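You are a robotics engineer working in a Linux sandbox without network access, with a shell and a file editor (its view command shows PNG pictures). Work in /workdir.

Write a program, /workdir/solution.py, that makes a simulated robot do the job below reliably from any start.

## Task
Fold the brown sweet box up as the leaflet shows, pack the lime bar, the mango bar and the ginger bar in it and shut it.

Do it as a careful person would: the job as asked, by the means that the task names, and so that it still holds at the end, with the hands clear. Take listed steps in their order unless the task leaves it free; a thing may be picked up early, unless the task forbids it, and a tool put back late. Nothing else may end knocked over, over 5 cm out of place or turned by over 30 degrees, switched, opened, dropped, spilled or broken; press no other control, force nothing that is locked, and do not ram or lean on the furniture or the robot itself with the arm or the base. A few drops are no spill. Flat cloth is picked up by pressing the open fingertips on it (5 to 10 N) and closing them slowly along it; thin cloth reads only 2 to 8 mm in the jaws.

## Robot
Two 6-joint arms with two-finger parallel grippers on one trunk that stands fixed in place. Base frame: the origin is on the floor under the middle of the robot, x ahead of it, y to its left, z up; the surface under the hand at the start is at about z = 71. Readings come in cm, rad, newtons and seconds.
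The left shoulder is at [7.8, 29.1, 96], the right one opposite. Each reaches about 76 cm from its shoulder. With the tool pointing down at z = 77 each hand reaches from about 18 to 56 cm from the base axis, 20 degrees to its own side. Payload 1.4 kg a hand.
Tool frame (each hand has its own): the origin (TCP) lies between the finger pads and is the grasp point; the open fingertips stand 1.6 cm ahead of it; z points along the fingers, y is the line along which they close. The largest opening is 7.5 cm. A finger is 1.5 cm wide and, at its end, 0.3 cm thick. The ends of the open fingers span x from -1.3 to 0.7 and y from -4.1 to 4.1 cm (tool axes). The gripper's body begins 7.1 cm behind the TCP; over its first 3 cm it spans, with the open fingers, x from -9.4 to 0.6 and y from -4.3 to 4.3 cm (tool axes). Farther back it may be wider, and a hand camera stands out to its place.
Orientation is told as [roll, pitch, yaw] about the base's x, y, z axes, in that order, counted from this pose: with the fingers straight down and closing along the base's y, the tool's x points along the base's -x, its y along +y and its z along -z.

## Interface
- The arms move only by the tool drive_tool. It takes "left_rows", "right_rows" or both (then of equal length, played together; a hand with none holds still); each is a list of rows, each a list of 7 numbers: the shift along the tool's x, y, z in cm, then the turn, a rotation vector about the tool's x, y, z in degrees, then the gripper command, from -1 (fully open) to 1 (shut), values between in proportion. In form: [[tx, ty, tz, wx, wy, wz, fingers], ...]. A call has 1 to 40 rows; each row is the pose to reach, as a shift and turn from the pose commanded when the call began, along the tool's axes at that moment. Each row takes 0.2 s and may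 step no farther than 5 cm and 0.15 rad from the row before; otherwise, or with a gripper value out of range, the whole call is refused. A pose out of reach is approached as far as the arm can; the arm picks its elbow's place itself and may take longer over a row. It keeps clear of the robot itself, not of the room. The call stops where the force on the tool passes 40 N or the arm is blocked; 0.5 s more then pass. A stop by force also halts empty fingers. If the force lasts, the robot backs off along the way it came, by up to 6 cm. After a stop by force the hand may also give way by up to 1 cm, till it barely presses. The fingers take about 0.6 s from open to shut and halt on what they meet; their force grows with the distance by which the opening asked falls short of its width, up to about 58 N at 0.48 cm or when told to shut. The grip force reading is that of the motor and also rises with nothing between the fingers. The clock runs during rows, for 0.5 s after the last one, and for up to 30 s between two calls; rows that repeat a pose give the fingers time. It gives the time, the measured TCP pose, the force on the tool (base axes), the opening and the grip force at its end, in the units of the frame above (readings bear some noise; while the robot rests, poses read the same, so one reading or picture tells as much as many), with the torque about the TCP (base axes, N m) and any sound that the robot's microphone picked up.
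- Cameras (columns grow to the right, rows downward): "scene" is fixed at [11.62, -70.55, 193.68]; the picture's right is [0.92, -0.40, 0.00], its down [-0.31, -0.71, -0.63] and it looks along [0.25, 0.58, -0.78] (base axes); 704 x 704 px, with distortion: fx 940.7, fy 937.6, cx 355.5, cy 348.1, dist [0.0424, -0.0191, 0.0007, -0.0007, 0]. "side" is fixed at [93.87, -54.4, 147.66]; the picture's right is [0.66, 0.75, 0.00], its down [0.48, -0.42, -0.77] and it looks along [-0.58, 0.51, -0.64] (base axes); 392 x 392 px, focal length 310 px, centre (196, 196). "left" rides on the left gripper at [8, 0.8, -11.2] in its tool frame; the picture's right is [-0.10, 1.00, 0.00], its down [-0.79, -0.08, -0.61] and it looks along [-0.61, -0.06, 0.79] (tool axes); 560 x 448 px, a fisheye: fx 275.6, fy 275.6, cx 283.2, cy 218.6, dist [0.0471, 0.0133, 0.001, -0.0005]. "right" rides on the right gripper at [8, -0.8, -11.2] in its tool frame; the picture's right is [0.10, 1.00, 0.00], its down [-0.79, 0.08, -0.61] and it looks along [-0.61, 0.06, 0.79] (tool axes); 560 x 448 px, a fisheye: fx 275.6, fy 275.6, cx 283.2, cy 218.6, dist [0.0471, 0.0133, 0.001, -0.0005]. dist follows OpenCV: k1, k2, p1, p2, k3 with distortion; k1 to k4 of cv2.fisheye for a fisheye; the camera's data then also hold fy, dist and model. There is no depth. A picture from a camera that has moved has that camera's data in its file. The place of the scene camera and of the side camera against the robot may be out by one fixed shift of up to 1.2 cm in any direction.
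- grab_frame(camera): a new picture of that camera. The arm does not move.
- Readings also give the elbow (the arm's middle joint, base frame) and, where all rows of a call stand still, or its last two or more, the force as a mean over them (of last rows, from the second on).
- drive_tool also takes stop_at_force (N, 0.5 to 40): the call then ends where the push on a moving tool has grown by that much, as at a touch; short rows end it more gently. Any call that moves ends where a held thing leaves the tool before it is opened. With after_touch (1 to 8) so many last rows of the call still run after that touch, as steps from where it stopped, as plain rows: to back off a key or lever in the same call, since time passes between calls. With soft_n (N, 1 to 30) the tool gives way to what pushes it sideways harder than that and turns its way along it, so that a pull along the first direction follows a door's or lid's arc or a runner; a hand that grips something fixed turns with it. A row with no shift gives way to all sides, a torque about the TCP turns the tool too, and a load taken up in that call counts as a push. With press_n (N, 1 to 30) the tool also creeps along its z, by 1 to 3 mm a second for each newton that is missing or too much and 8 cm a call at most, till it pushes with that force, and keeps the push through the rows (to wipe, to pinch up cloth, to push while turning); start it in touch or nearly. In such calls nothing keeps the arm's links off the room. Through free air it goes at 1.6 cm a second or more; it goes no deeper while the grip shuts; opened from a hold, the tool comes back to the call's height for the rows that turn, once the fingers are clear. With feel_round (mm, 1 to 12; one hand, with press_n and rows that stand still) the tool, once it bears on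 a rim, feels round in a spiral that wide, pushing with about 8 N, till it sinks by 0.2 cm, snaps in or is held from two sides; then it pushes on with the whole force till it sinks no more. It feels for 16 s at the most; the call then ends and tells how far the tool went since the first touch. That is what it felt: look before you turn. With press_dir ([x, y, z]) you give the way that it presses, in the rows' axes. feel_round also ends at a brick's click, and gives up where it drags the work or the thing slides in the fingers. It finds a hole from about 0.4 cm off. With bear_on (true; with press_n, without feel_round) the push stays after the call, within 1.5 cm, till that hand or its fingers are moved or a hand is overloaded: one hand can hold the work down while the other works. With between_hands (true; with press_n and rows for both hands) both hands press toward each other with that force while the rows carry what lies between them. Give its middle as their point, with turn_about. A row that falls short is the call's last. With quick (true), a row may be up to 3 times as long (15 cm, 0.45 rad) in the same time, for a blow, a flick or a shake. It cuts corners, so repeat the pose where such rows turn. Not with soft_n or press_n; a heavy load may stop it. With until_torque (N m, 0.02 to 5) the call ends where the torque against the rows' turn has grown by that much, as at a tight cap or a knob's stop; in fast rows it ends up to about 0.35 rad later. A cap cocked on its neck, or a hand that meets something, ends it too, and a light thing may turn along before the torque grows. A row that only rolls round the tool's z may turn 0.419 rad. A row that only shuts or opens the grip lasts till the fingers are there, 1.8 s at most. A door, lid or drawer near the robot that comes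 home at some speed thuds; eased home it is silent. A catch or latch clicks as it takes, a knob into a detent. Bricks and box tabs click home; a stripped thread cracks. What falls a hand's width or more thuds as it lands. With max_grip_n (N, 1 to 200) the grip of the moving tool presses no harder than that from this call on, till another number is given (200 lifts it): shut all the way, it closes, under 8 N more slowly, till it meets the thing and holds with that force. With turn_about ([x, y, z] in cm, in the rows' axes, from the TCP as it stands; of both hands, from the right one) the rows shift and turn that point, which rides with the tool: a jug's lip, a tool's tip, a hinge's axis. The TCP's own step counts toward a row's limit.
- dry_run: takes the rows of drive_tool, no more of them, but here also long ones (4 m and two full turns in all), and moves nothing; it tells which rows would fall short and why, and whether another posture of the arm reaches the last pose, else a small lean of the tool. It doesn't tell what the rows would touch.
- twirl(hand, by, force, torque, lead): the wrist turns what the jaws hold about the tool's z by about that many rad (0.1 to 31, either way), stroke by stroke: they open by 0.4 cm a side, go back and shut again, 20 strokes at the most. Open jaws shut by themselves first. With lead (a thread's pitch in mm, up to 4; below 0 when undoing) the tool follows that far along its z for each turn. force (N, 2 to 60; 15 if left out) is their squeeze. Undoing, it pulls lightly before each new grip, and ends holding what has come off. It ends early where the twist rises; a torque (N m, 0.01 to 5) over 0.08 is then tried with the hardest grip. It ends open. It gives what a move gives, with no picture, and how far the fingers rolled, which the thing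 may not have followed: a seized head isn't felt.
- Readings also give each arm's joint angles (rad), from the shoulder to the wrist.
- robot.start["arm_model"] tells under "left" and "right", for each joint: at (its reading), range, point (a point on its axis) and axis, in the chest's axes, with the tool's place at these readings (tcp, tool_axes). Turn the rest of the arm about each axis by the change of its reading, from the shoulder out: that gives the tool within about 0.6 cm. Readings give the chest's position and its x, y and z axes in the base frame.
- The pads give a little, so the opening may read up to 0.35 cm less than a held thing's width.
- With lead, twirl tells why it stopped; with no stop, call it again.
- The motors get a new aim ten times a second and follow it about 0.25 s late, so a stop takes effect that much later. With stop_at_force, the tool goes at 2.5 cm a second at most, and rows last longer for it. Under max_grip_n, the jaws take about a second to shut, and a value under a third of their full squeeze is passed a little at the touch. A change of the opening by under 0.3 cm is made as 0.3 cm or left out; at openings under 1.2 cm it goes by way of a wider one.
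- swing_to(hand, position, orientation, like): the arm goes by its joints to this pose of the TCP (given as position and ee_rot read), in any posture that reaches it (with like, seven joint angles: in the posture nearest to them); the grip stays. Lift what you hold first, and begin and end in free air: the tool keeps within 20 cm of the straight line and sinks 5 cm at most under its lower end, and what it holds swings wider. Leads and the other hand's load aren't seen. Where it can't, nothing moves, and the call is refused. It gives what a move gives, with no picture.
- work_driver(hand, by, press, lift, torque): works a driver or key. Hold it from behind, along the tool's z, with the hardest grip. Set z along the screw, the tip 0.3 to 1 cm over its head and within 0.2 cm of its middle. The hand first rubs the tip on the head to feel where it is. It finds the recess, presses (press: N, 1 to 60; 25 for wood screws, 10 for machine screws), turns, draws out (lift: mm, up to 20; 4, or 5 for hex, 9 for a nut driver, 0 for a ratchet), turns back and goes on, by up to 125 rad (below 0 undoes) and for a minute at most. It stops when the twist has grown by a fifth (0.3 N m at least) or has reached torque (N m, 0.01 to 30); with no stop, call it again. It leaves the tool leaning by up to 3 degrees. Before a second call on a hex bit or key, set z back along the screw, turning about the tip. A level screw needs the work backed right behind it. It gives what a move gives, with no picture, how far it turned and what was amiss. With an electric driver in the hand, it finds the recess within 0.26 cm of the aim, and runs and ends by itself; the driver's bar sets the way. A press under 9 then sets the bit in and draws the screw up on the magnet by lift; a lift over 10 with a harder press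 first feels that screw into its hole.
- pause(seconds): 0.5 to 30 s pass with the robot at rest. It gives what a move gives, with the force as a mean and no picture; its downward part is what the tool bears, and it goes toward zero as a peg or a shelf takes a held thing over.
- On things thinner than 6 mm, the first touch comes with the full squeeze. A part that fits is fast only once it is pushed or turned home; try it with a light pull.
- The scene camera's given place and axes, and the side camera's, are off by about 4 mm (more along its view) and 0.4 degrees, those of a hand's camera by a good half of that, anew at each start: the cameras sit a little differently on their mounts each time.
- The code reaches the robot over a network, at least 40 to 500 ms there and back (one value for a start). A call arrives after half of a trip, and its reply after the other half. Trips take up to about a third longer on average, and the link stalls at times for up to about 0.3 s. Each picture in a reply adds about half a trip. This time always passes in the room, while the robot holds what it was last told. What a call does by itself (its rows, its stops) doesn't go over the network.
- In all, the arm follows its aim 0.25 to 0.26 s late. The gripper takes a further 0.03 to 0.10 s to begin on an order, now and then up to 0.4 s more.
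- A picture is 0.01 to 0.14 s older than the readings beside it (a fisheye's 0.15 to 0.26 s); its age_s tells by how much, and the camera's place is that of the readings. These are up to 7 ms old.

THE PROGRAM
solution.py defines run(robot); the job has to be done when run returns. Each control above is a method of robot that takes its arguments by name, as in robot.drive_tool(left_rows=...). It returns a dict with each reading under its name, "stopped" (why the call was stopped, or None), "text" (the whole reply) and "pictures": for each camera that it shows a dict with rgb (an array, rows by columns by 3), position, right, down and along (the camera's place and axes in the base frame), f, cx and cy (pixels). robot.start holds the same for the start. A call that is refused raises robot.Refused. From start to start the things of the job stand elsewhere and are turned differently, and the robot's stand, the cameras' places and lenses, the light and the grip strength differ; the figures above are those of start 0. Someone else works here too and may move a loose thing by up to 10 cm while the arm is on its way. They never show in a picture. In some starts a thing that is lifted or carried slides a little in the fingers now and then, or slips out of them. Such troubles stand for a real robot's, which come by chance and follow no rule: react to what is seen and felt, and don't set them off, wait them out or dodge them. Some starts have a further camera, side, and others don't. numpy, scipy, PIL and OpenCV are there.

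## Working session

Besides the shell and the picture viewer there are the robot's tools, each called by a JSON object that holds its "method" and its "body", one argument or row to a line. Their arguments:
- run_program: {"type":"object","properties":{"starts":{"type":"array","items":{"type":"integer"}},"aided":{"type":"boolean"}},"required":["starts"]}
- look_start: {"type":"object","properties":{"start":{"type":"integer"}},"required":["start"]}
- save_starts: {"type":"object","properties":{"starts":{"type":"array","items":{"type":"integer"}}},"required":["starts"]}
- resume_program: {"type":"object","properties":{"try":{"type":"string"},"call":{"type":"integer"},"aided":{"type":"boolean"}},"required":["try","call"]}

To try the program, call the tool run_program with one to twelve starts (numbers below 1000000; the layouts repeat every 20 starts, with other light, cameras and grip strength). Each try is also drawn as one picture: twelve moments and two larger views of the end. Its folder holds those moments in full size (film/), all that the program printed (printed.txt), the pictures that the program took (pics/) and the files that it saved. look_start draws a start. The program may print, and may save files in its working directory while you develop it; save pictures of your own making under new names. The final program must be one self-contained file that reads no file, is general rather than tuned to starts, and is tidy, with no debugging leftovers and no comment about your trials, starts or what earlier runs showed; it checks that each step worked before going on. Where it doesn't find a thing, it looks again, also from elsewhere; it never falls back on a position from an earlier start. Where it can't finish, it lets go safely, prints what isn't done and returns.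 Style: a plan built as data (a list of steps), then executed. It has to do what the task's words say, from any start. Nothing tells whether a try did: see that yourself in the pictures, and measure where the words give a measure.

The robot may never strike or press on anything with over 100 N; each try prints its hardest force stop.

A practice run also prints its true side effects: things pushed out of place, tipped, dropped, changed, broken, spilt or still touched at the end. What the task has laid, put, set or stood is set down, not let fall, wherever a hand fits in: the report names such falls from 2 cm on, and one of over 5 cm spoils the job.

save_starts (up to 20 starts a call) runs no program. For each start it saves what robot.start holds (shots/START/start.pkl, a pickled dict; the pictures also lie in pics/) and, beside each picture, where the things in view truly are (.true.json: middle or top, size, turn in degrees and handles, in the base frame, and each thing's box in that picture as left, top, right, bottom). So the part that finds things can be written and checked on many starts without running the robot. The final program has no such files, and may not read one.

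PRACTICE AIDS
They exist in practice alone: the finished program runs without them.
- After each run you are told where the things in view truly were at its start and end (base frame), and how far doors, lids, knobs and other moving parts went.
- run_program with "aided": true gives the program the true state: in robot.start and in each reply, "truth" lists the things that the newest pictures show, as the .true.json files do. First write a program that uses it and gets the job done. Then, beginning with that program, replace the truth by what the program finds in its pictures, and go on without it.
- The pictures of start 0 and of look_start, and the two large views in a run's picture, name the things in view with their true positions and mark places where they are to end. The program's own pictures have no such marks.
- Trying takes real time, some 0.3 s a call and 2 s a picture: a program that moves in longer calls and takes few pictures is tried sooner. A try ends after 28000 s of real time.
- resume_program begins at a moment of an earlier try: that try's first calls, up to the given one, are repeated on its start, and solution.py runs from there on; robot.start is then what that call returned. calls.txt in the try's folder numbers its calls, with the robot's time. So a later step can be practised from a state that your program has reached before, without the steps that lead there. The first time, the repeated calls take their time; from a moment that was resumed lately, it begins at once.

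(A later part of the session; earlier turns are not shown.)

```bash
cd /workdir; ls; ls src dev
```

```text
__pycache__
dev
pics
runs
shots
solution.py
src
src_ctx5
start0
v
dev:
e1.py
e10.py
e11.py
e12.py
e2.py
e3.py
e4.py
e5.py
e6.py
e7.py
e8.py
e9.py
ev.py
guard.py
harness.py
kin.py
lg.py
lib.py
mk.py
mk.sh
mock.py
model.py
pics.py
sheet.py
t1.py
t2.py
t3.py
t4.py
t5.py
t6.py
util.py
vis0.py
x1.py
x2.py
x3.py
x4.py
x5.py
x6.py
x7.py
xcal.py
xlib.py

src:
a_geo.py
b_arm.py
c_box.py
d_fit.py
e_world.py
f_rig.py
h_pliers.py
j_slide.py
k_ears.py
```

```bash
cd /workdir; wc -l src/*; cat src/a_geo.py src/b_arm.py
```

```text
   71 src/a_geo.py
  177 src/b_arm.py
  127 src/c_box.py
  220 src/d_fit.py
  131 src/e_world.py
  172 src/f_rig.py
  183 src/h_pliers.py
   64 src/j_slide.py
   84 src/k_ears.py
 1229 total
"""Folds a mailer box from its flat blank, packs three bars and shuts it.

Lengths are in cm, forces in N, and angles in degrees unless they are joint angles.
"""
import cv2
import numpy as np
from scipy.spatial.transform import Rotation

HANDS = ('left', 'right')
OTHER = {'left': 'right', 'right': 'left'}
EX, EY, EZ = np.eye(3)
DOWN = np.diag([-1.0, 1.0, -1.0])


class Failed(Exception):
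    """A step cannot be finished."""


# ---------------------------------------------------------------- geometry

def unit(v):
    v = np.asarray(v, float)
    return v / (np.linalg.norm(v, axis=-1, keepdims=True) + 1e-12)


def cross(a, b):
    a, b = np.asarray(a, float), np.asarray(b, float)
    return a[..., [1, 2, 0]] * b[..., [2, 0, 1]] - a[..., [2, 0, 1]] * b[..., [1, 2, 0]]


def exp_rot(v):
    angle = np.sqrt(v[0] ** 2 + v[1] ** 2 + v[2] ** 2) + 1e-12
    x, y, z = v[0] / angle, v[1] / angle, v[2] / angle
    k = np.array([[0, -z, y], [z, 0, -x], [-y, x, 0]])
    return np.eye(3) + np.sin(angle) * k + (1 - np.cos(angle)) * k @ k


def log_rot(R):
    return Rotation.from_matrix(R).as_rotvec()


def turn(axis, degrees):
    return exp_rot(np.asarray(axis, float) * np.radians(degrees))


def sin(degrees):
    return np.sin(np.radians(degrees))


def cos(degrees):
    return np.cos(np.radians(degrees))


def heading(v):
    return np.degrees(np.arctan2(v[1], v[0]))


def wrap(degrees):
    return (degrees + 180) % 360 - 180


def frame(z, y):
    """Tool axes with the fingers along z, closing along y."""
    z = unit(z)
    y = unit(np.asarray(y, float) - z * (np.asarray(y, float) @ z))
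    return np.column_stack([cross(y, z), y, z])


def leaning(azimuth, tilt, roll):
    """Tool axes with the fingers tilted from straight down toward an azimuth, then rolled."""
    return turn(EZ, azimuth) @ turn(EY, -tilt) @ DOWN @ turn(EZ, roll)


# ---------------------------------------------------------------- the arms

TIP = 1.6
OPEN = 7.5
JOINTS = [0, 1, 3, 4, 5, 6]
WRIST_STOP = 1.44
MOST_BEND = 9.8, 0.31
STIFFNESS = np.array([80, 80, 80, 10, 10, 10.0])
FRICTION = np.radians([0.08, 0.42, 0.3, 0.2, 0.11, 0.11])
SAG = np.radians([0, 0, 0.2, -0.05, 0, 0])
HAND_POINTS = np.array([(x, y, z) for x, z in ((0, 0), (-9.4, -8.7), (1, -8.7)) for y in (-4.3, 4.3)] + [(9.5, 0, -12.5)])
HAND_BALLS = np.array([(-0.5, 0, -1.5, 1.5), (-2.5, 0, -5.5, 3.2), (-1.5, 0, -10.5, 4.5), (-7, 0, -10.5, 4.5),
                       (4, 0, -12.5, 2), (8, 0, -12.7, 2.2), (-4.45, 0, -14.5, 3.8), (-4.45, 0, -18.2, 3.8)])
LINK_MASSES = np.array([1.47, 0.98, 0.47, 0.4, 0.7])


class Way:
    """A pose of the fingertips, with the opening and the force that they shall exert at a point."""

    def __init__(self, tip, R, gap, force=(0, 0, 0), at=None, straight=True):
        self.tip, self.R, self.gap = np.asarray(tip, float), R, gap
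        self.force, self.straight = np.asarray(force, float), straight
        self.at = self.tip if at is None else np.asarray(at, float)

    def moved(self, shift=(0, 0, 0), gap=None, force=None):
        return Way(self.tip + shift, self.R, self.gap if gap is None else gap,
                   self.force if force is None else force, self.at + shift)

    def clearance(self, points):
        """How far points stay from the fingers and the gripper's body."""
        x, y, z = ((points - self.tip) @ self.R).T
        finger = np.max([z, x - 0.6, 0.7 * (z - x - 0.8), np.abs(y) - self.gap / 2 - 0.3 + 0.23 * z,
                         self.gap / 2 - np.abs(y)], 0)
        body = np.max([z + 8.7, x - 1, -x - 9.4, np.abs(y) - 5], 0)
        return np.minimum(finger, body).min(initial=10)

    def wrench(self):
        return np.r_[self.force, cross(self.at - self.tip, self.force)]


class Arm:
    """Kinematics of one arm. Its errors: 6 joint offsets, 6 of the camera's mount, 4 joints' flex, 3 of its foot."""

    SPREAD = np.r_[0.015, 0.02, 0.02, 0.04, 0.04, 0.04, [0.2] * 3, [0.003] * 3, 0.0007, 0.0007, 0.003, 0.003, 1, 1, 0.5]

    def __init__(self, start, name):
        model, chest = start['arm_model'][name], np.array(start['chest axes']).T
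        self.name = name
        self.zero, self.range = np.array(model['at'])[JOINTS], np.array(model['range'])[JOINTS]
        self.points = np.array(model['point'])[JOINTS] @ chest.T + start['chest position']
        self.axes = unit(np.array(model['axis'])[JOINTS] @ chest.T)
        tcp, self.R0 = self.pose_in(start)
        self.tip0 = tcp + TIP * self.R0[:, 2]
        camera = start['pictures'][name]
        u, _, v = np.linalg.svd(np.column_stack([camera['right'], camera['down'], camera['along']]))
        self.mount = self.R0.T @ u @ v, self.R0.T @ (camera['position'] - self.tip0)
        self.errors = np.r_[np.zeros(12), 0.001, 0.001, 0.008, 0.008, np.zeros(3)]
        self.load = np.zeros(6)
        self.read(start)
        self.command, self.aim, self.gap = self.q.copy(), self.q.copy(), OPEN
        self.drag, self.adrift = np.zeros(6), False

    def pose_in(self, reply):
        R = Rotation.from_euler('xyz', reply[self.name + '_ee_rot']).as_matrix() @ DOWN
        return np.array(reply[self.name + '_position'], float), R

    def read(self, reply):
        if self.name + '_position' in reply:
            tcp, R = self.pose_in(reply)
            self.q = self.solve(tcp + TIP * R[:, 2], R, np.array(reply[self.name + '_joint angles'])[JOINTS], 1)[0]
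            self.opening, self.grip = reply[self.name + '_finger_gap'], reply[self.name + '_gripper_force']

    def chain(self, q):
        """The fingertips' place, the tool's axes, and a point and the axis of each joint."""
        R, t, points, axes = np.eye(3), np.zeros(3), [], []
        for point, axis, angle in zip(self.points, self.axes, q - self.zero):
            points.append(R @ point + t)
            axes.append(R @ axis)
            Q = exp_rot(axis * angle)
            R, t = R @ Q, t + R @ (point - Q @ point)
        return R @ self.tip0 + t, R @ self.R0, np.array(points), np.array(axes)

    def jacobian(self, q):
        tip, _, points, axes = self.chain(q)
        return np.vstack([cross(axes, tip - points).T, axes.T])

    def solve(self, tip, R, q, slack=0.0):
        """Joint angles for a pose, near the given ones, and by how much they miss it."""
        for _ in range(40):
            here, axes_here, points, axes = self.chain(q)
            miss = np.r_[tip - here, 20 * log_rot(R @ axes_here.T)]
            if np.abs(miss).max() < 0.003:
                break
            J = np.vstack([cross(axes, here - points).T, 20 * axes.T])
            step = np.linalg.solve(J.T @ J + 0.3 * np.eye(6), J.T @ miss)
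            step *= min(1, 0.4 / (np.abs(step).max() + 1e-9))
            q = np.clip(q + step, self.range[:, 0] - slack, self.range[:, 1] + slack)
        return q, np.linalg.norm(miss)

    def weight(self, q):
        """The torques of the links' weight."""
        tip, R, points, axes = self.chain(q)
        middles = np.vstack([(points[1:5] + points[2:]) / 2, points[5] + 0.27 * (tip - points[5]) - 1.5 * R[:, 0]])
        moments = cross(middles[None] - points[:, None], -0.0981 * EZ) * LINK_MASSES[:, None]
        carried = np.arange(1, 6)[None] >= np.arange(6)[:, None]
        return ((moments * carried[..., None]).sum(1) * axes).sum(1)

    def offset(self, q, load, errors=None):
        """What the joints truly stand beyond their readings."""
        errors = self.errors if errors is None else errors
        return errors[:6] + np.r_[0, errors[12:16], 0] * (self.weight(q) - load)

    def pose(self, errors=None):
        """Where the fingertips truly are, and the tool's true axes."""
        errors = self.errors if errors is None else errors
        tip, R = self.chain(self.q + self.offset(self.q, self.load, errors))[:2]
        return tip + errors[16:], R

    def aimed(self):
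        """The true joint angles that the arm was last sent to, and their pose."""
        true = self.aim + self.offset(self.aim, self.load)
        tip, R = self.chain(true)[:2]
        return true, tip + self.errors[16:], R

    def camera(self, errors):
        tip, R = self.pose(errors)
        return R @ exp_rot(errors[9:12]) @ self.mount[0], tip + R @ (self.mount[1] + errors[6:9])

    def plan(self, way, seed):
        """For a way: the true joint angles, the readings to expect, the torques to exert, and the miss."""
        true, miss = self.solve(way.tip - self.errors[16:], way.R, seed, 0.15)
        J = self.jacobian(true)
        load = 0.01 * J.T @ way.wrench()
        bent = J @ (load / STIFFNESS)
        load /= max(1, np.linalg.norm(bent[:3]) / MOST_BEND[0], np.linalg.norm(bent[3:]) / MOST_BEND[1])
        return true, true - self.offset(true, load), load, miss

    def balls(self, *postures):
        """The middles and radii of balls that fill the hand, the wrist and the forearm."""
        rows = []
        for q in postures:
            tip, R, points, _ = self.chain(q)
            hand = HAND_BALLS[:, :3] @ R.T + tip
            forearm = points[3] + np.linspace(0, 1, 6)[:, None] * (points[2] - points[3])
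            middles = np.vstack([hand, points[4] + 0.5 * (points[4] - hand[-1]), forearm])
            rows.append(np.column_stack([middles + self.errors[16:], np.r_[HAND_BALLS[:, 3], [4] * 7]]))
        return np.vstack(rows)

    def room(self, ways=None):
        """The balls that the arm and its command take up, now or along some ways."""
        if ways is None:
            return self.balls(self.aimed()[0], self.command)
        plans = [self.plan(way, self.seed(way.tip)) for way in ways]
        return self.balls(*(q for true, aim, load, _ in plans for q in (true, aim + load / STIFFNESS)))

    def margin(self, ways, other):
        """How far the joints stay from their stops, and the arm from the other's balls; below 0 where they do not."""
        least = np.inf
        q = self.seed(ways[0].tip)
        for way in ways:
            q, aim, load, miss = self.plan(way, q)
            command = aim + load / STIFFNESS
            room = np.minimum(np.minimum(aim, command) - self.range[:, 0], self.range[:, 1] - np.maximum(aim, command))
            balls = self.balls(q, command)
            apart = np.linalg.norm(balls[:, None, :3] - other[:, :3], axis=2) - balls[:, None, 3] - other[:, 3]
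            least = min(least, room.min() - miss, WRIST_STOP - q[3], (min(aim[2], command[2]) - 0.35) / 2,
                        (balls[:10, 0] - balls[:10, 3]).min() / 40 - 0.35, (apart.min() - 1.0) / 25)
            if least < -0.1:
                break
        return least

    def seed(self, tip):
        """Joint angles with the tool straight down and the arm heading for a point."""
        swing = np.radians(heading(tip - self.points[0])) * self.axes[0, 2]
        return np.array([swing, 0.5, 1.45, 1.2, np.pi / 2, 0])
```

```bash
cd /workdir; cat src/c_box.py src/d_fit.py src/e_world.py
```

```text
# ---------------------------------------------------------------- the blank
# Box frame: the origin is the middle of the base, in the middle of the card; y runs toward the lid.

HALF_CARD = 0.15


def mirrored(points):
    return [(-x, y) for x, y in points[::-1]]


def symmetric(half):
    return half + mirrored(half)


def make_panels():
    """Name: (parent, point on the crease, way out from the crease, outline), all as they lie flat."""
    panels = {'base': (None, (0, 0), (1, 0), symmetric([(8.15, -7.15), (8.15, 7.15)]))}
    for side, sign in (('left', -1), ('right', 1)):
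        def outline(points):
            return points if sign > 0 else mirrored(points)
        panels[side + ' side'] = ('base', (sign * 8.15, 0), (sign, 0),
                                  outline([(8.15, -6.85), (12.88, -6.85), (12.88, 6.85), (8.15, 6.85)]))
        panels[side + ' front ear'] = (side + ' side', (sign * 10.55, -6.85), (0, -1), outline(
            [(8.42, -6.85), (8.42, -13.0), (11.8, -13.0), (12.7, -11.0), (12.7, -6.85)]))
        panels[side + ' back ear'] = (side + ' side', (sign * 10.55, 6.85), (0, 1), outline(
            [(12.7, 6.85), (12.7, 10.3), (11.8, 12.2), (8.42, 12.2), (8.42, 6.85)]))
    panels['front wall'] = ('base', (0, -7.15), (0, -1), symmetric([(8.25, -11.85), (8.25, -7.15)]))
    panels['wall top'] = ('front wall', (0, -11.85), (0, -1), symmetric([(7.9, -12.55), (7.9, -11.85)]))
    panels['inner wall'] = ('wall top', (0, -12.55), (0, -1), symmetric(
        [(2.7, -17.2), (2.9, -17.55), (6.0, -17.55), (6.2, -17.2), (7.6, -17.2), (7.87, -12.55)]))
    panels['back wall'] = ('base', (0, 7.15), (0, 1), symmetric([(8.15, 7.15), (8.15, 11.85)]))
    panels['lid'] = ('back wall', (0, 11.85), (0, 1), symmetric([(7.72, 11.85), (7.72, 25.17)]))
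    panels['lid flap'] = ('lid', (0, 25.17), (0, 1), symmetric([(7.2, 25.17), (6.1, 29.1)]))
    wing = [(7.7, 12.5), (8.7, 12.75), (9.7, 13.6), (10.7, 14.9), (11.65, 16.7), (11.65, 23.0), (7.7, 24.5)]
    panels['left lid wing'] = ('lid', (-7.7, 18.55), (-1, 0), mirrored(wing))
    panels['right lid wing'] = ('lid', (7.7, 18.55), (1, 0), wing)
    return panels


class Blank:
    """The panels of the box, their creases and points along their edges."""

    GRID = 0.05
    SLOTS = [[(2.55, -6.85), (2.55, -6.4), (6.3, -6.4), (6.3, -6.85)]]

    def __init__(self):
        panels = make_panels()
        self.names = list(panels)
        self.index = {name: i for i, name in enumerate(self.names)}
        self.parent = [self.index.get(p[0]) for p in panels.values()]
        self.pivot = np.array([(*p[1], 0) for p in panels.values()], float)
        self.out = np.array([(*p[2], 0) for p in panels.values()], float)
        self.axis = cross(self.out, EZ)
        self.outline = [np.array([(*v, 0) for v in p[3]], float) for p in panels.values()]
        self.below = np.eye(len(panels), dtype=bool)
        for i in range(1, len(panels)):
            self.below[:, i] |= self.below[:, self.parent[i]]
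        self.map = np.full((1000, 600), -1, np.int8)
        for i, outline in enumerate(self.outline):
            mask = np.zeros(self.map.shape, np.uint8)
            cv2.fillPoly(mask, [np.round(self.cell(outline)).astype(np.int32)], 1)
            self.map[mask > 0] = i
        self.sample_edges()

    def cell(self, flat):
        return (flat[..., :2] + (15, 19)) / self.GRID

    def panel_at(self, flat):
        c = np.clip(np.round(self.cell(flat)), 0, (599, 999)).astype(int)
        return self.map[c[..., 1], c[..., 0]]

    def sample_edges(self):
        rows = []
        loops = list(enumerate(self.outline))
        loops += [(0, np.array([(*v, 0) for v in s])) for s in self.SLOTS + [mirrored(s) for s in self.SLOTS]]
        edge = 0
        for i, loop in loops:
            for a, b in zip(loop, np.roll(loop, -1, 0)):
                length = np.linalg.norm(b - a)
                edge += 1
                if length < 0.9:
                    continue
                count = max(1, int((length - 0.4) / 0.5))
                normal = cross(unit(b - a), EZ)
                for s in 0.2 + (np.arange(count) + 0.5) / count * (length - 0.4):
                    p = a + s * (b - a) / length
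                    beyond = self.panel_at(p + 0.12 * normal)
                    crease = i > 0 and beyond == self.parent[i]
                    if crease or beyond in (-1, i) or self.parent[beyond] != i:
                        rows.append((*p, *normal, i, edge, crease))
        rows = np.array(rows, float)
        self.points, self.normals = rows[:, :3], rows[:, 3:6]
        self.owner, self.edge, self.crease = rows[:, 6].astype(int), rows[:, 7].astype(int), rows[:, 8] > 0

    def fold(self, R0, t0, angles):
        """Rotation and shift of each panel, from where it lies in the flat blank."""
        R, t = [R0], [t0]
        for i in range(1, len(self.names)):
            Q, j = turn(self.axis[i], angles[i]), self.parent[i]
            R.append(R[j] @ Q)
            t.append(t[j] + R[j] @ (self.pivot[i] - Q @ self.pivot[i]))
        return np.array(R), np.array(t)

    def depth(self, R, t, points, skip):
        """How far ahead of each point the ray from the origin to it first meets a panel."""
        eyes = -np.einsum('kji,kj->ki', R, t)[:, None]
        local = (points[None] - t[:, None]) @ R
        across = eyes[..., 2] - local[..., 2]
        s = (eyes[..., 2] / np.where(np.abs(across) < 1e-6, 1e-6, across)).clip(-1, 9)
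        number = np.arange(len(R))[:, None]
        hit = (self.panel_at(eyes + s[..., None] * (local - eyes)) == number) & (s > 0) & (number != skip)
        return np.where(hit, (1 - s) * np.linalg.norm(points, axis=1), -np.inf).max(0)


BLANK = Blank()

# The flaps that are raised from the table: length, length of the crease, and half span and middle of the edge's grip.
FLAPS = {
    'left side': (4.73, 13.7, 2.5, 0),
    'right side': (4.73, 13.7, 2.5, 0),
    'inner wall': (4.65, 15.7, 1.2, 0),
    'left lid wing': (3.95, 12, 1.6, 0.8),
    'right lid wing': (3.95, 12, 1.6, -0.8),
    'lid flap': (3.93, 14.4, 2.5, 0),
}


# ---------------------------------------------------------------- fitting the box to a picture

class View:
    """A picture of a hand camera. Points are given in the camera's axes."""

    def __init__(self, picture):
        self.picture = picture
        self.rgb = cv2.GaussianBlur(picture['rgb'].astype(np.float32), (0, 0), 0.7)
        red, green, blue = cv2.split(cv2.GaussianBlur(self.rgb, (0, 0), 0.8) + 3)
        warm, yellow = np.log(red / green), np.log(green / blue)
        card = (warm > 0.02) & (warm < 0.42) & (yellow > 0.17) & (yellow > 0.95 * warm)
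        level = np.percentile(red[card], 70) if card.sum() > 2000 else 150
        blocked = (red < 0.42 * level) & (yellow + warm < 0.4) | (red < 0.2 * level)
        self.card = (card & (red > 0.2 * level)).astype(np.float32)
        self.free = 1 - blocked.astype(np.float32)
        self.tan, self.hue = ((self.rgb[..., 1] - k * self.rgb[..., 2]).clip(0) + 0.07 * level for k in (0.55, 0.88))

    def project(self, points):
        p, k = self.picture, self.picture['dist']
        radius = np.hypot(points[..., 0], points[..., 1]) + 1e-9
        angle = np.arctan2(radius, points[..., 2]).clip(0, 1.45)
        a2 = angle * angle
        scale = angle * (1 + a2 * (k[0] + a2 * (k[1] + a2 * (k[2] + a2 * k[3])))) / radius
        return points[..., :2] * scale[..., None] * (p['f'], p.get('fy', p['f'])) + (p['cx'], p['cy'])

    @staticmethod
    def read(image, pixels):
        flat = pixels.reshape(len(pixels), -1, 2).astype(np.float32)
        return cv2.remap(image, flat, None, cv2.INTER_LINEAR).reshape(pixels.shape[:-1])


class Edges:
    """The edges of the box that a view should show, each as a step from card to something darker."""

    def __init__(self, view, R0, t0, angles, panels=None):
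        B = BLANK
        R, t = B.fold(R0, t0, angles)
        pick = np.arange(len(B.owner)) if panels is None else np.flatnonzero(panels[B.owner])
        owner, crease = B.owner[pick], B.crease[pick]
        middle = np.einsum('nij,nj->ni', R[owner], B.points[pick]) + t[owner]
        out = np.einsum('nij,nj->ni', R[owner], B.normals[pick])
        ray = unit(middle)
        face = R[owner, :, 2] * -np.sign((R[owner, :, 2] * ray).sum(1))[:, None]
        along = cross(out, face)
        aside = unit(cross(ray, along))
        aside *= np.sign((aside * (out - 0.05 * face)).sum(1))[:, None]
        face_seen, cut_seen = (aside * out).sum(1), -(aside * face).sum(1) * ~crease
        near = middle + HALF_CARD * np.where(crease[:, None], aside, face)
        far = middle - HALF_CARD * face
        ahead = B.depth(R, t, np.vstack([near - 0.1 * aside, near + 0.4 * aside, far + 0.15 * aside]),
                        np.r_[owner, np.where(crease, -1, owner), owner]).reshape(3, -1)
        outline = np.isinf(ahead[1])
        first = (ahead[0] < 0.3) & (face_seen > 0.08) & (outline | (cut_seen > 0.25) & (ahead[1] < 0.3))
        second = (cut_seen > 0.4) & np.isfinite(ahead[2]) & (ahead[2] < -0.3)
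        keep = np.r_[np.flatnonzero(first), np.flatnonzero(second)]
        points, aside = np.vstack([near[first], far[second]]), np.vstack([aside[first], -aside[second]])
        pixels = view.project(points)
        inside = (np.abs(pixels - (280, 224)) < (274, 218)).all(1) & (unit(points)[:, 2] > 0.5)
        self.outline = np.r_[outline[first], np.zeros(second.sum(), bool)][inside]
        self.edge = np.r_[B.edge[pick][first], 200 + B.edge[pick][second]][inside]
        keep, aside = keep[inside], aside[inside]
        self.points, self.pixels, self.owner, self.aside = points[inside], pixels[inside], owner[keep], aside
        self.along = (view.project(self.points + 0.02 * along[keep]) - self.pixels) / 0.02
        self.normal = unit(self.along[:, ::-1] * (1, -1))
        scale = ((view.project(self.points + 0.02 * aside) - self.pixels) * self.normal).sum(1) / 0.02
        self.normal *= np.sign(scale)[:, None]
        self.scale = np.abs(scale)
        self.weight = np.minimum(1, np.linalg.norm(self.along, axis=1) / 8)
        self.view, self.R, self.t = view, R, t

    def jacobian(self):
        """Pixels across each edge for a shift and a turn of the box, in its axes, and for each crease."""
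        B, R, t = BLANK, self.R, self.t
        force = self.aside * self.scale[:, None]
        axes = np.einsum('kij,kj->ki', R, B.axis)[1:]
        pivots = (np.einsum('kij,kj->ki', R, B.pivot) + t)[1:]
        moment = cross(self.points, force)
        creases = (moment @ axes.T - force @ cross(axes, pivots).T) * B.below[1:, self.owner].T
        return np.hstack([force @ R[0], cross(self.points - t[0], force) @ R[0], creases])

    def search(self, image, reach, count=4):
        """The strongest steps across each edge: their offsets and strengths, and whether the edge is in sight."""
        view, offsets = self.view, np.arange(-2 * reach - 6, 2 * reach + 11) / 2
        line = self.pixels[:, None] + offsets[:, None] * self.normal[:, None]
        tan = sum(view.read(image, line + k * self.along[:, None]) for k in (-0.2, -0.1, 0, 0.1, 0.2))
        card, free = view.read(view.card, line), view.read(view.free, line)
        inner, outer = tan[:, 3:-11], tan[:, 7:-7]
        step = (inner - outer) / (inner + outer + 1e-3)
        rise = inner - outer
        before, here, after = rise[:, :-2], rise[:, 1:-1], rise[:, 2:]
        strength = ((step[:, 1:-1] - 0.025) / 0.09).clip(0, 1.3) * (here >= before) * (here > after)
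        strength *= card[:, 1:-15] * np.maximum(free[:, 15:-1], free[:, 12:-4])
        place = offsets[6:-10] + 0.25 * (before - after) / np.minimum(before - 2 * here + after, -1e-6)
        best = np.argsort(-strength * (1 - 0.3 * np.abs(offsets[6:-10]) / reach), 1)[:, :count]
        middle = 2 * reach + 6
        in_sight = free[:, middle - 5] * np.maximum(free[:, middle + 9], free[:, middle + 6]) > 0.5
        strength = np.take_along_axis(strength, best, 1)
        return np.take_along_axis(place, best, 1) * (strength > 0), strength, in_sight

    def support(self, width=1.3):
        """How well the picture bears out each edge, from 0 to 1, and whether it is in sight."""
        if len(self.pixels) == 0:
            return np.zeros(0), np.zeros(0, bool)
        support = 0
        for image in (self.view.tan, self.view.hue):
            place, strength, in_sight = self.search(image, 4, 2)
            support = np.maximum(support, (strength.clip(0, 1) * np.exp(-0.5 * (place / width) ** 2)).max(1))
        return support, in_sight

    def score(self, width=1.3):
        support, in_sight = self.support(width)
        return float((self.weight * in_sight * (support - np.where(self.outline, 0.4, 0.25))).sum())


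class Fit:
    """The box in a view. Its unknowns are a shift, a turn and the creases' angles, counted from a first guess."""

    def __init__(self, view, R0, t0, angles, spread):
        self.view, self.R0, self.t0, self.angles0 = view, R0, t0, angles
        self.spread, self.prior = spread, np.linalg.inv(spread)
        self.x = np.zeros(len(spread))
        self.information = np.zeros_like(spread)

    def state(self, x=None):
        x = self.x if x is None else x
        return self.R0 @ exp_rot(x[3:6]), self.t0 + self.R0 @ x[:3], self.angles0 + np.r_[0, np.degrees(x[6:])]

    def edges(self, x=None, panels=None):
        return Edges(self.view, *self.state(x), panels)

    def refine(self, spread, panels=None, tries=1):
        """Pulls the edges onto the steps that lie within the given spread, from several beginnings."""
        edges = self.edges(panels=panels)
        if len(edges.pixels) < 10:
            return
        J = edges.jacobian()
        wide = np.sqrt(np.einsum('ni,ij,nj->n', J, spread, J))
        place, strength, _ = edges.search(self.view.tan, int(np.clip(2.5 * np.percentile(wide, 85), 4, 40)))
        share = edges.weight / (1 + np.bincount(edges.edge)[edges.edge] / 5)
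        noise = 0.25 + 0.015 * edges.scale
        d = np.random.default_rng(0).standard_normal((tries, len(spread))) @ np.linalg.cholesky(spread).T
        d[0] = 0
        first = np.clip(np.median(wide) / (2 if tries > 1 else 1), 1.5, 7)
        for width in np.r_[np.geomspace(first, 1.0, 7), 0.8]:
            miss = place - (d @ J.T)[..., None]
            liking = strength * np.exp(-0.5 * (miss / width) ** 2)
            miss = np.take_along_axis(miss, liking.argmax(2)[..., None], 2)[..., 0]
            liking = liking.max(2).clip(0, 1)
            w = liking * share / (noise ** 2 + (width - 0.8) ** 2)
            information = (J.T * w[:, None]) @ J
            pull = (w * miss) @ J - (self.x + d) @ self.prior
            d += np.linalg.solve(information + self.prior, pull[..., None])[..., 0]
        cost = np.einsum('mi,ij,mj->m', self.x + d, self.prior, self.x + d)
        best = np.argmax(liking @ edges.weight - 0.5 * cost)
        self.x, self.information = self.x + d[best], information[best]

    def left_over(self):
        return np.linalg.inv(self.information + self.prior)

    def swing(self, panel):
        """Tries all likely angles of one crease."""
        k = 5 + panel
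        sigma, trials = np.sqrt(self.spread[k, k]), []
        for angle in np.radians(np.arange(-15, 180, 1.5) - self.angles0[panel]):
            if abs(angle) < 4 * sigma:
                x = self.x.copy()
                x[k] = angle
                trials.append((self.edges(x, BLANK.below[panel]).score(1.8) - 0.3 * (angle / sigma) ** 2, angle))
        self.x[k] = max(trials, default=(0, 0))[1]

    def places(self):
        """The likeliest places of the box on the table, far round the first guess."""
        edges = self.edges()
        R, t, angles = self.state()
        flat_R, flat_t = BLANK.fold(np.eye(3), np.zeros(3), angles)
        pick = np.flatnonzero(~BLANK.crease | (angles[BLANK.owner] > 30))[::3]
        owner = BLANK.owner[pick]
        points = np.einsum('nij,nj->ni', flat_R[owner], BLANK.points[pick]) + flat_t[owner]
        along = np.einsum('nij,nj->ni', flat_R[owner], cross(EZ, BLANK.normals[pick]))
        shifts = np.array([(x, y, 0) for x in np.arange(-14, 14.1) for y in np.arange(-14, 14.1)])
        tan, found = cv2.GaussianBlur(self.view.tan * (0.7 + 0.3 * self.view.card), (0, 0), 1.5), []
        for yaw in np.arange(-44, 45, 4.0):
            Q = R @ turn(EZ, yaw)
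            aside = unit(cross(points @ Q.T + t, along @ Q.T))
            aside *= np.sign((aside * (np.einsum('nij,nj->ni', flat_R[owner], BLANK.normals[pick]) @ Q.T)).sum(1))[:, None]
            outline = np.isinf(BLANK.depth(Q @ flat_R, flat_t @ Q.T + t, points @ Q.T + t + 0.8 * aside, -1))
            where = (points @ Q.T)[outline] + (t + shifts @ R.T)[:, None]
            inner, outer = (self.view.project(where + k * aside[outline]) for k in (-0.8, 0.8))
            a, b = self.view.read(tan, inner), self.view.read(tan, outer)
            step = np.tanh(8 * (a - b) / (a + b + 1e-3))
            in_sight = self.view.read(self.view.free, inner) * self.view.read(self.view.free, outer)
            score = (in_sight * (np.minimum(step, self.view.read(self.view.card, inner)) - 0.3)).sum(1)
            found += [(score[i], np.r_[shifts[i], 0, 0, np.radians(yaw)]) for i in np.argsort(-score)[:3]]
        best = []
        for _, x in sorted(found, key=lambda item: -item[0]):
            if len(best) < 4 and all(np.abs((x - y) * (1, 1, 1, 1, 1, 16)).max() > 1.5 for y in best):
                best.append(x)
        return best

    def solve(self):
        """Fits the panels that are well known first, then finds the others. Gives the share of the outline seen."""
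        loose = [i for i in range(1, len(BLANK.names)) if self.spread[5 + i, 5 + i] > np.radians(4) ** 2]
        firm = ~BLANK.below[loose].any(0)
        self.refine(self.spread, firm, tries=40)
        if loose:
            self.refine(4 * self.left_over(), firm)
        for panel in loose + (loose if len(loose) > 1 else []):
            self.swing(panel)
        near = self.left_over() * 4
        near = np.linalg.inv(np.linalg.inv(near) + np.diag([0] * 6 + [np.radians(2.5) ** -2] * (len(near) - 6)))
        self.refine(near, tries=12)
        self.refine(self.left_over())
        edges = self.edges()
        support, in_sight = edges.support()
        weight = edges.weight * in_sight * edges.outline
        self.seen, self.share = weight.sum(), (weight * support).sum() / (weight.sum() + 5)
        self.merit = (weight * (support - 0.4)).sum()
        return self


# ---------------------------------------------------------------- what is known of the box and the arms

class World:
    """A Kalman filter over the box's place (x, y, z, yaw), its creases and the errors of both arms."""

    CREASES = slice(4, 18)
    ERRORS = {'left': slice(18, 37), 'right': slice(37, 56)}

    def __init__(self, arms):
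        self.arms = arms
        self.x = np.r_[46, 14, 72.5, 0, np.zeros(14), arms['left'].errors, arms['right'].errors]
        self.P = np.diag(np.r_[10, 10, 1, 0.5, [0.004] * 14, Arm.SPREAD, Arm.SPREAD] ** 2)
        self.placed = False

    @property
    def origin(self):
        return self.x[:3]

    @property
    def yaw(self):
        return np.degrees(self.x[3])

    @property
    def axes(self):
        return turn(EZ, self.yaw)

    def at(self, x, y, z):
        return self.origin + self.axes @ (x, y, z)

    def local(self, point):
        return (point - self.origin) @ self.axes

    def angle(self, panel):
        return np.degrees(self.x[3 + BLANK.index[panel]])

    def doubt(self, panel):
        k = 3 + BLANK.index[panel]
        return np.degrees(np.sqrt(self.P[k, k]))

    def panels(self, changed=()):
        angles = np.r_[0, np.degrees(self.x[self.CREASES])]
        for panel, angle in dict(changed).items():
            angles[BLANK.index[panel]] = angle
        return BLANK.fold(self.axes, self.origin, angles)

    def spot(self, panel, out, along=0.0, changed=()):
        """A point in a panel, counted from the middle of its crease, with the way out there and the inner normal."""
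        i = BLANK.index[panel]
        R, t = (part[i] for part in self.panels(changed))
        return R @ (BLANK.pivot[i] + out * BLANK.out[i] + along * BLANK.axis[i]) + t, R @ BLANK.out[i], R[:, 2]

    def rims(self, without=()):
        """Points on the edges of the panels that stand up from the table."""
        R, t = self.panels()
        points = np.einsum('nij,nj->ni', R[BLANK.owner], BLANK.points) + t[BLANK.owner]
        return points[(points[:, 2] > self.origin[2] + 1) & ~np.isin(BLANK.owner, [BLANK.index[name] for name in without])]

    def top(self):
        """The height of the box's highest corner."""
        return max((outline @ R.T + t)[:, 2].max() for outline, R, t in zip(BLANK.outline, *self.panels()))

    def reset(self, k, value, spread):
        self.x[k] = value
        self.P[k, :] = self.P[:, k] = 0
        self.P[k, k] = spread ** 2

    def expect(self, panel, angle, spread):
        self.reset(3 + BLANK.index[panel], np.radians(angle), np.radians(spread))

    def stir(self, shift=0.3, yaw=1.5, creases=1.5):
        """Allows for what a touch may have done to the box."""
        folded = np.abs(self.x[self.CREASES]) > 0.1
        spread = np.r_[shift, shift, 0.01, np.radians(yaw), np.radians(np.where(folded, creases, 0.1))]
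        self.P[:18, :18] += np.diag(spread ** 2)

    def seen_from(self, hand, x):
        """The box's axes, origin and creases in the axes of a hand's camera."""
        R, t = self.arms[hand].camera(x[self.ERRORS[hand]])
        return R.T @ exp_rot(EZ * x[3]), R.T @ (x[:3] - t), np.r_[0, np.degrees(x[self.CREASES])]

    @staticmethod
    def between(a, b):
        return np.r_[(b[1] - a[1]) @ a[0], log_rot(a[0].T @ b[0]), np.radians(b[2] - a[2])[1:]]

    def linear(self, hand, x):
        """What a camera should see, how that depends on the state, and what no state explains."""
        seen, H = self.seen_from(hand, x), np.zeros((20, len(x)))
        H[6:, self.CREASES] = np.eye(14)
        for k in np.r_[0:4, self.ERRORS[hand]]:
            H[:, k] = self.between(seen, self.seen_from(hand, x + 1e-5 * (np.arange(len(x)) == k))) / 1e-5
        tips = (np.array([0, 0, 14.0]) - seen[1]) @ seen[0]
        lever = np.eye(20)
        lever[:3, 3:6] = cross(tips, np.eye(3)).T
        noise = lever @ np.diag(np.r_[[0.06] * 3, [0.003] * 3, [0.008] * 14] ** 2) @ lever.T
        return seen, H, noise

    def fit(self, hand, view):
        """Finds the box in a view, near where it should be or else far round there."""
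        seen, H, noise = self.linear(hand, self.x)
        best = Fit(view, *seen, H @ self.P @ H.T + 4 * noise).solve() if self.placed else None
        if best is not None and best.share > 0.72:
            return best, False
        P = self.P.copy()
        P[:4, :] = P[:, :4] = 0
        P[:4, :4] = np.diag(np.array([0.8, 0.8, 1.0 if not self.placed else 0.15, 0.05]) ** 2)
        spread = H @ P @ H.T + 9 * noise
        guess = Fit(view, *seen, spread)
        fits = [Fit(view, *guess.state(np.r_[x, np.zeros(14)]), spread).solve() for x in guess.places()]
        found = max(fits, key=lambda fit: fit.merit)
        return (found, True) if best is None or found.merit > best.merit + 4 else (best, False)

    def update(self, hand, picture):
        """Learns from a picture. Tells whether the box was seen in it."""
        fit, moved = self.fit(hand, View(picture))
        if fit.share < 0.62 or fit.seen < (50 if moved else 25):
            return False
        if moved:
            for k, spread in ((0, 10), (1, 10), (3, 0.5)):
                self.reset(k, self.x[k], spread)
        x, prior = self.x.copy(), np.linalg.inv(self.P)
        for _ in range(4 if moved else 2):
            seen, H, noise = self.linear(hand, x)
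            information = np.linalg.solve(np.eye(20) + fit.information @ noise, fit.information)
            P = np.linalg.inv(prior + H.T @ information @ H)
            x = x + P @ (H.T @ information @ self.between(seen, fit.state()) + prior @ (self.x - x))
        self.x, self.P, self.placed = x, (P + P.T) / 2, True
        for name, arm in self.arms.items():
            arm.errors = x[self.ERRORS[name]].copy()
        return True
```

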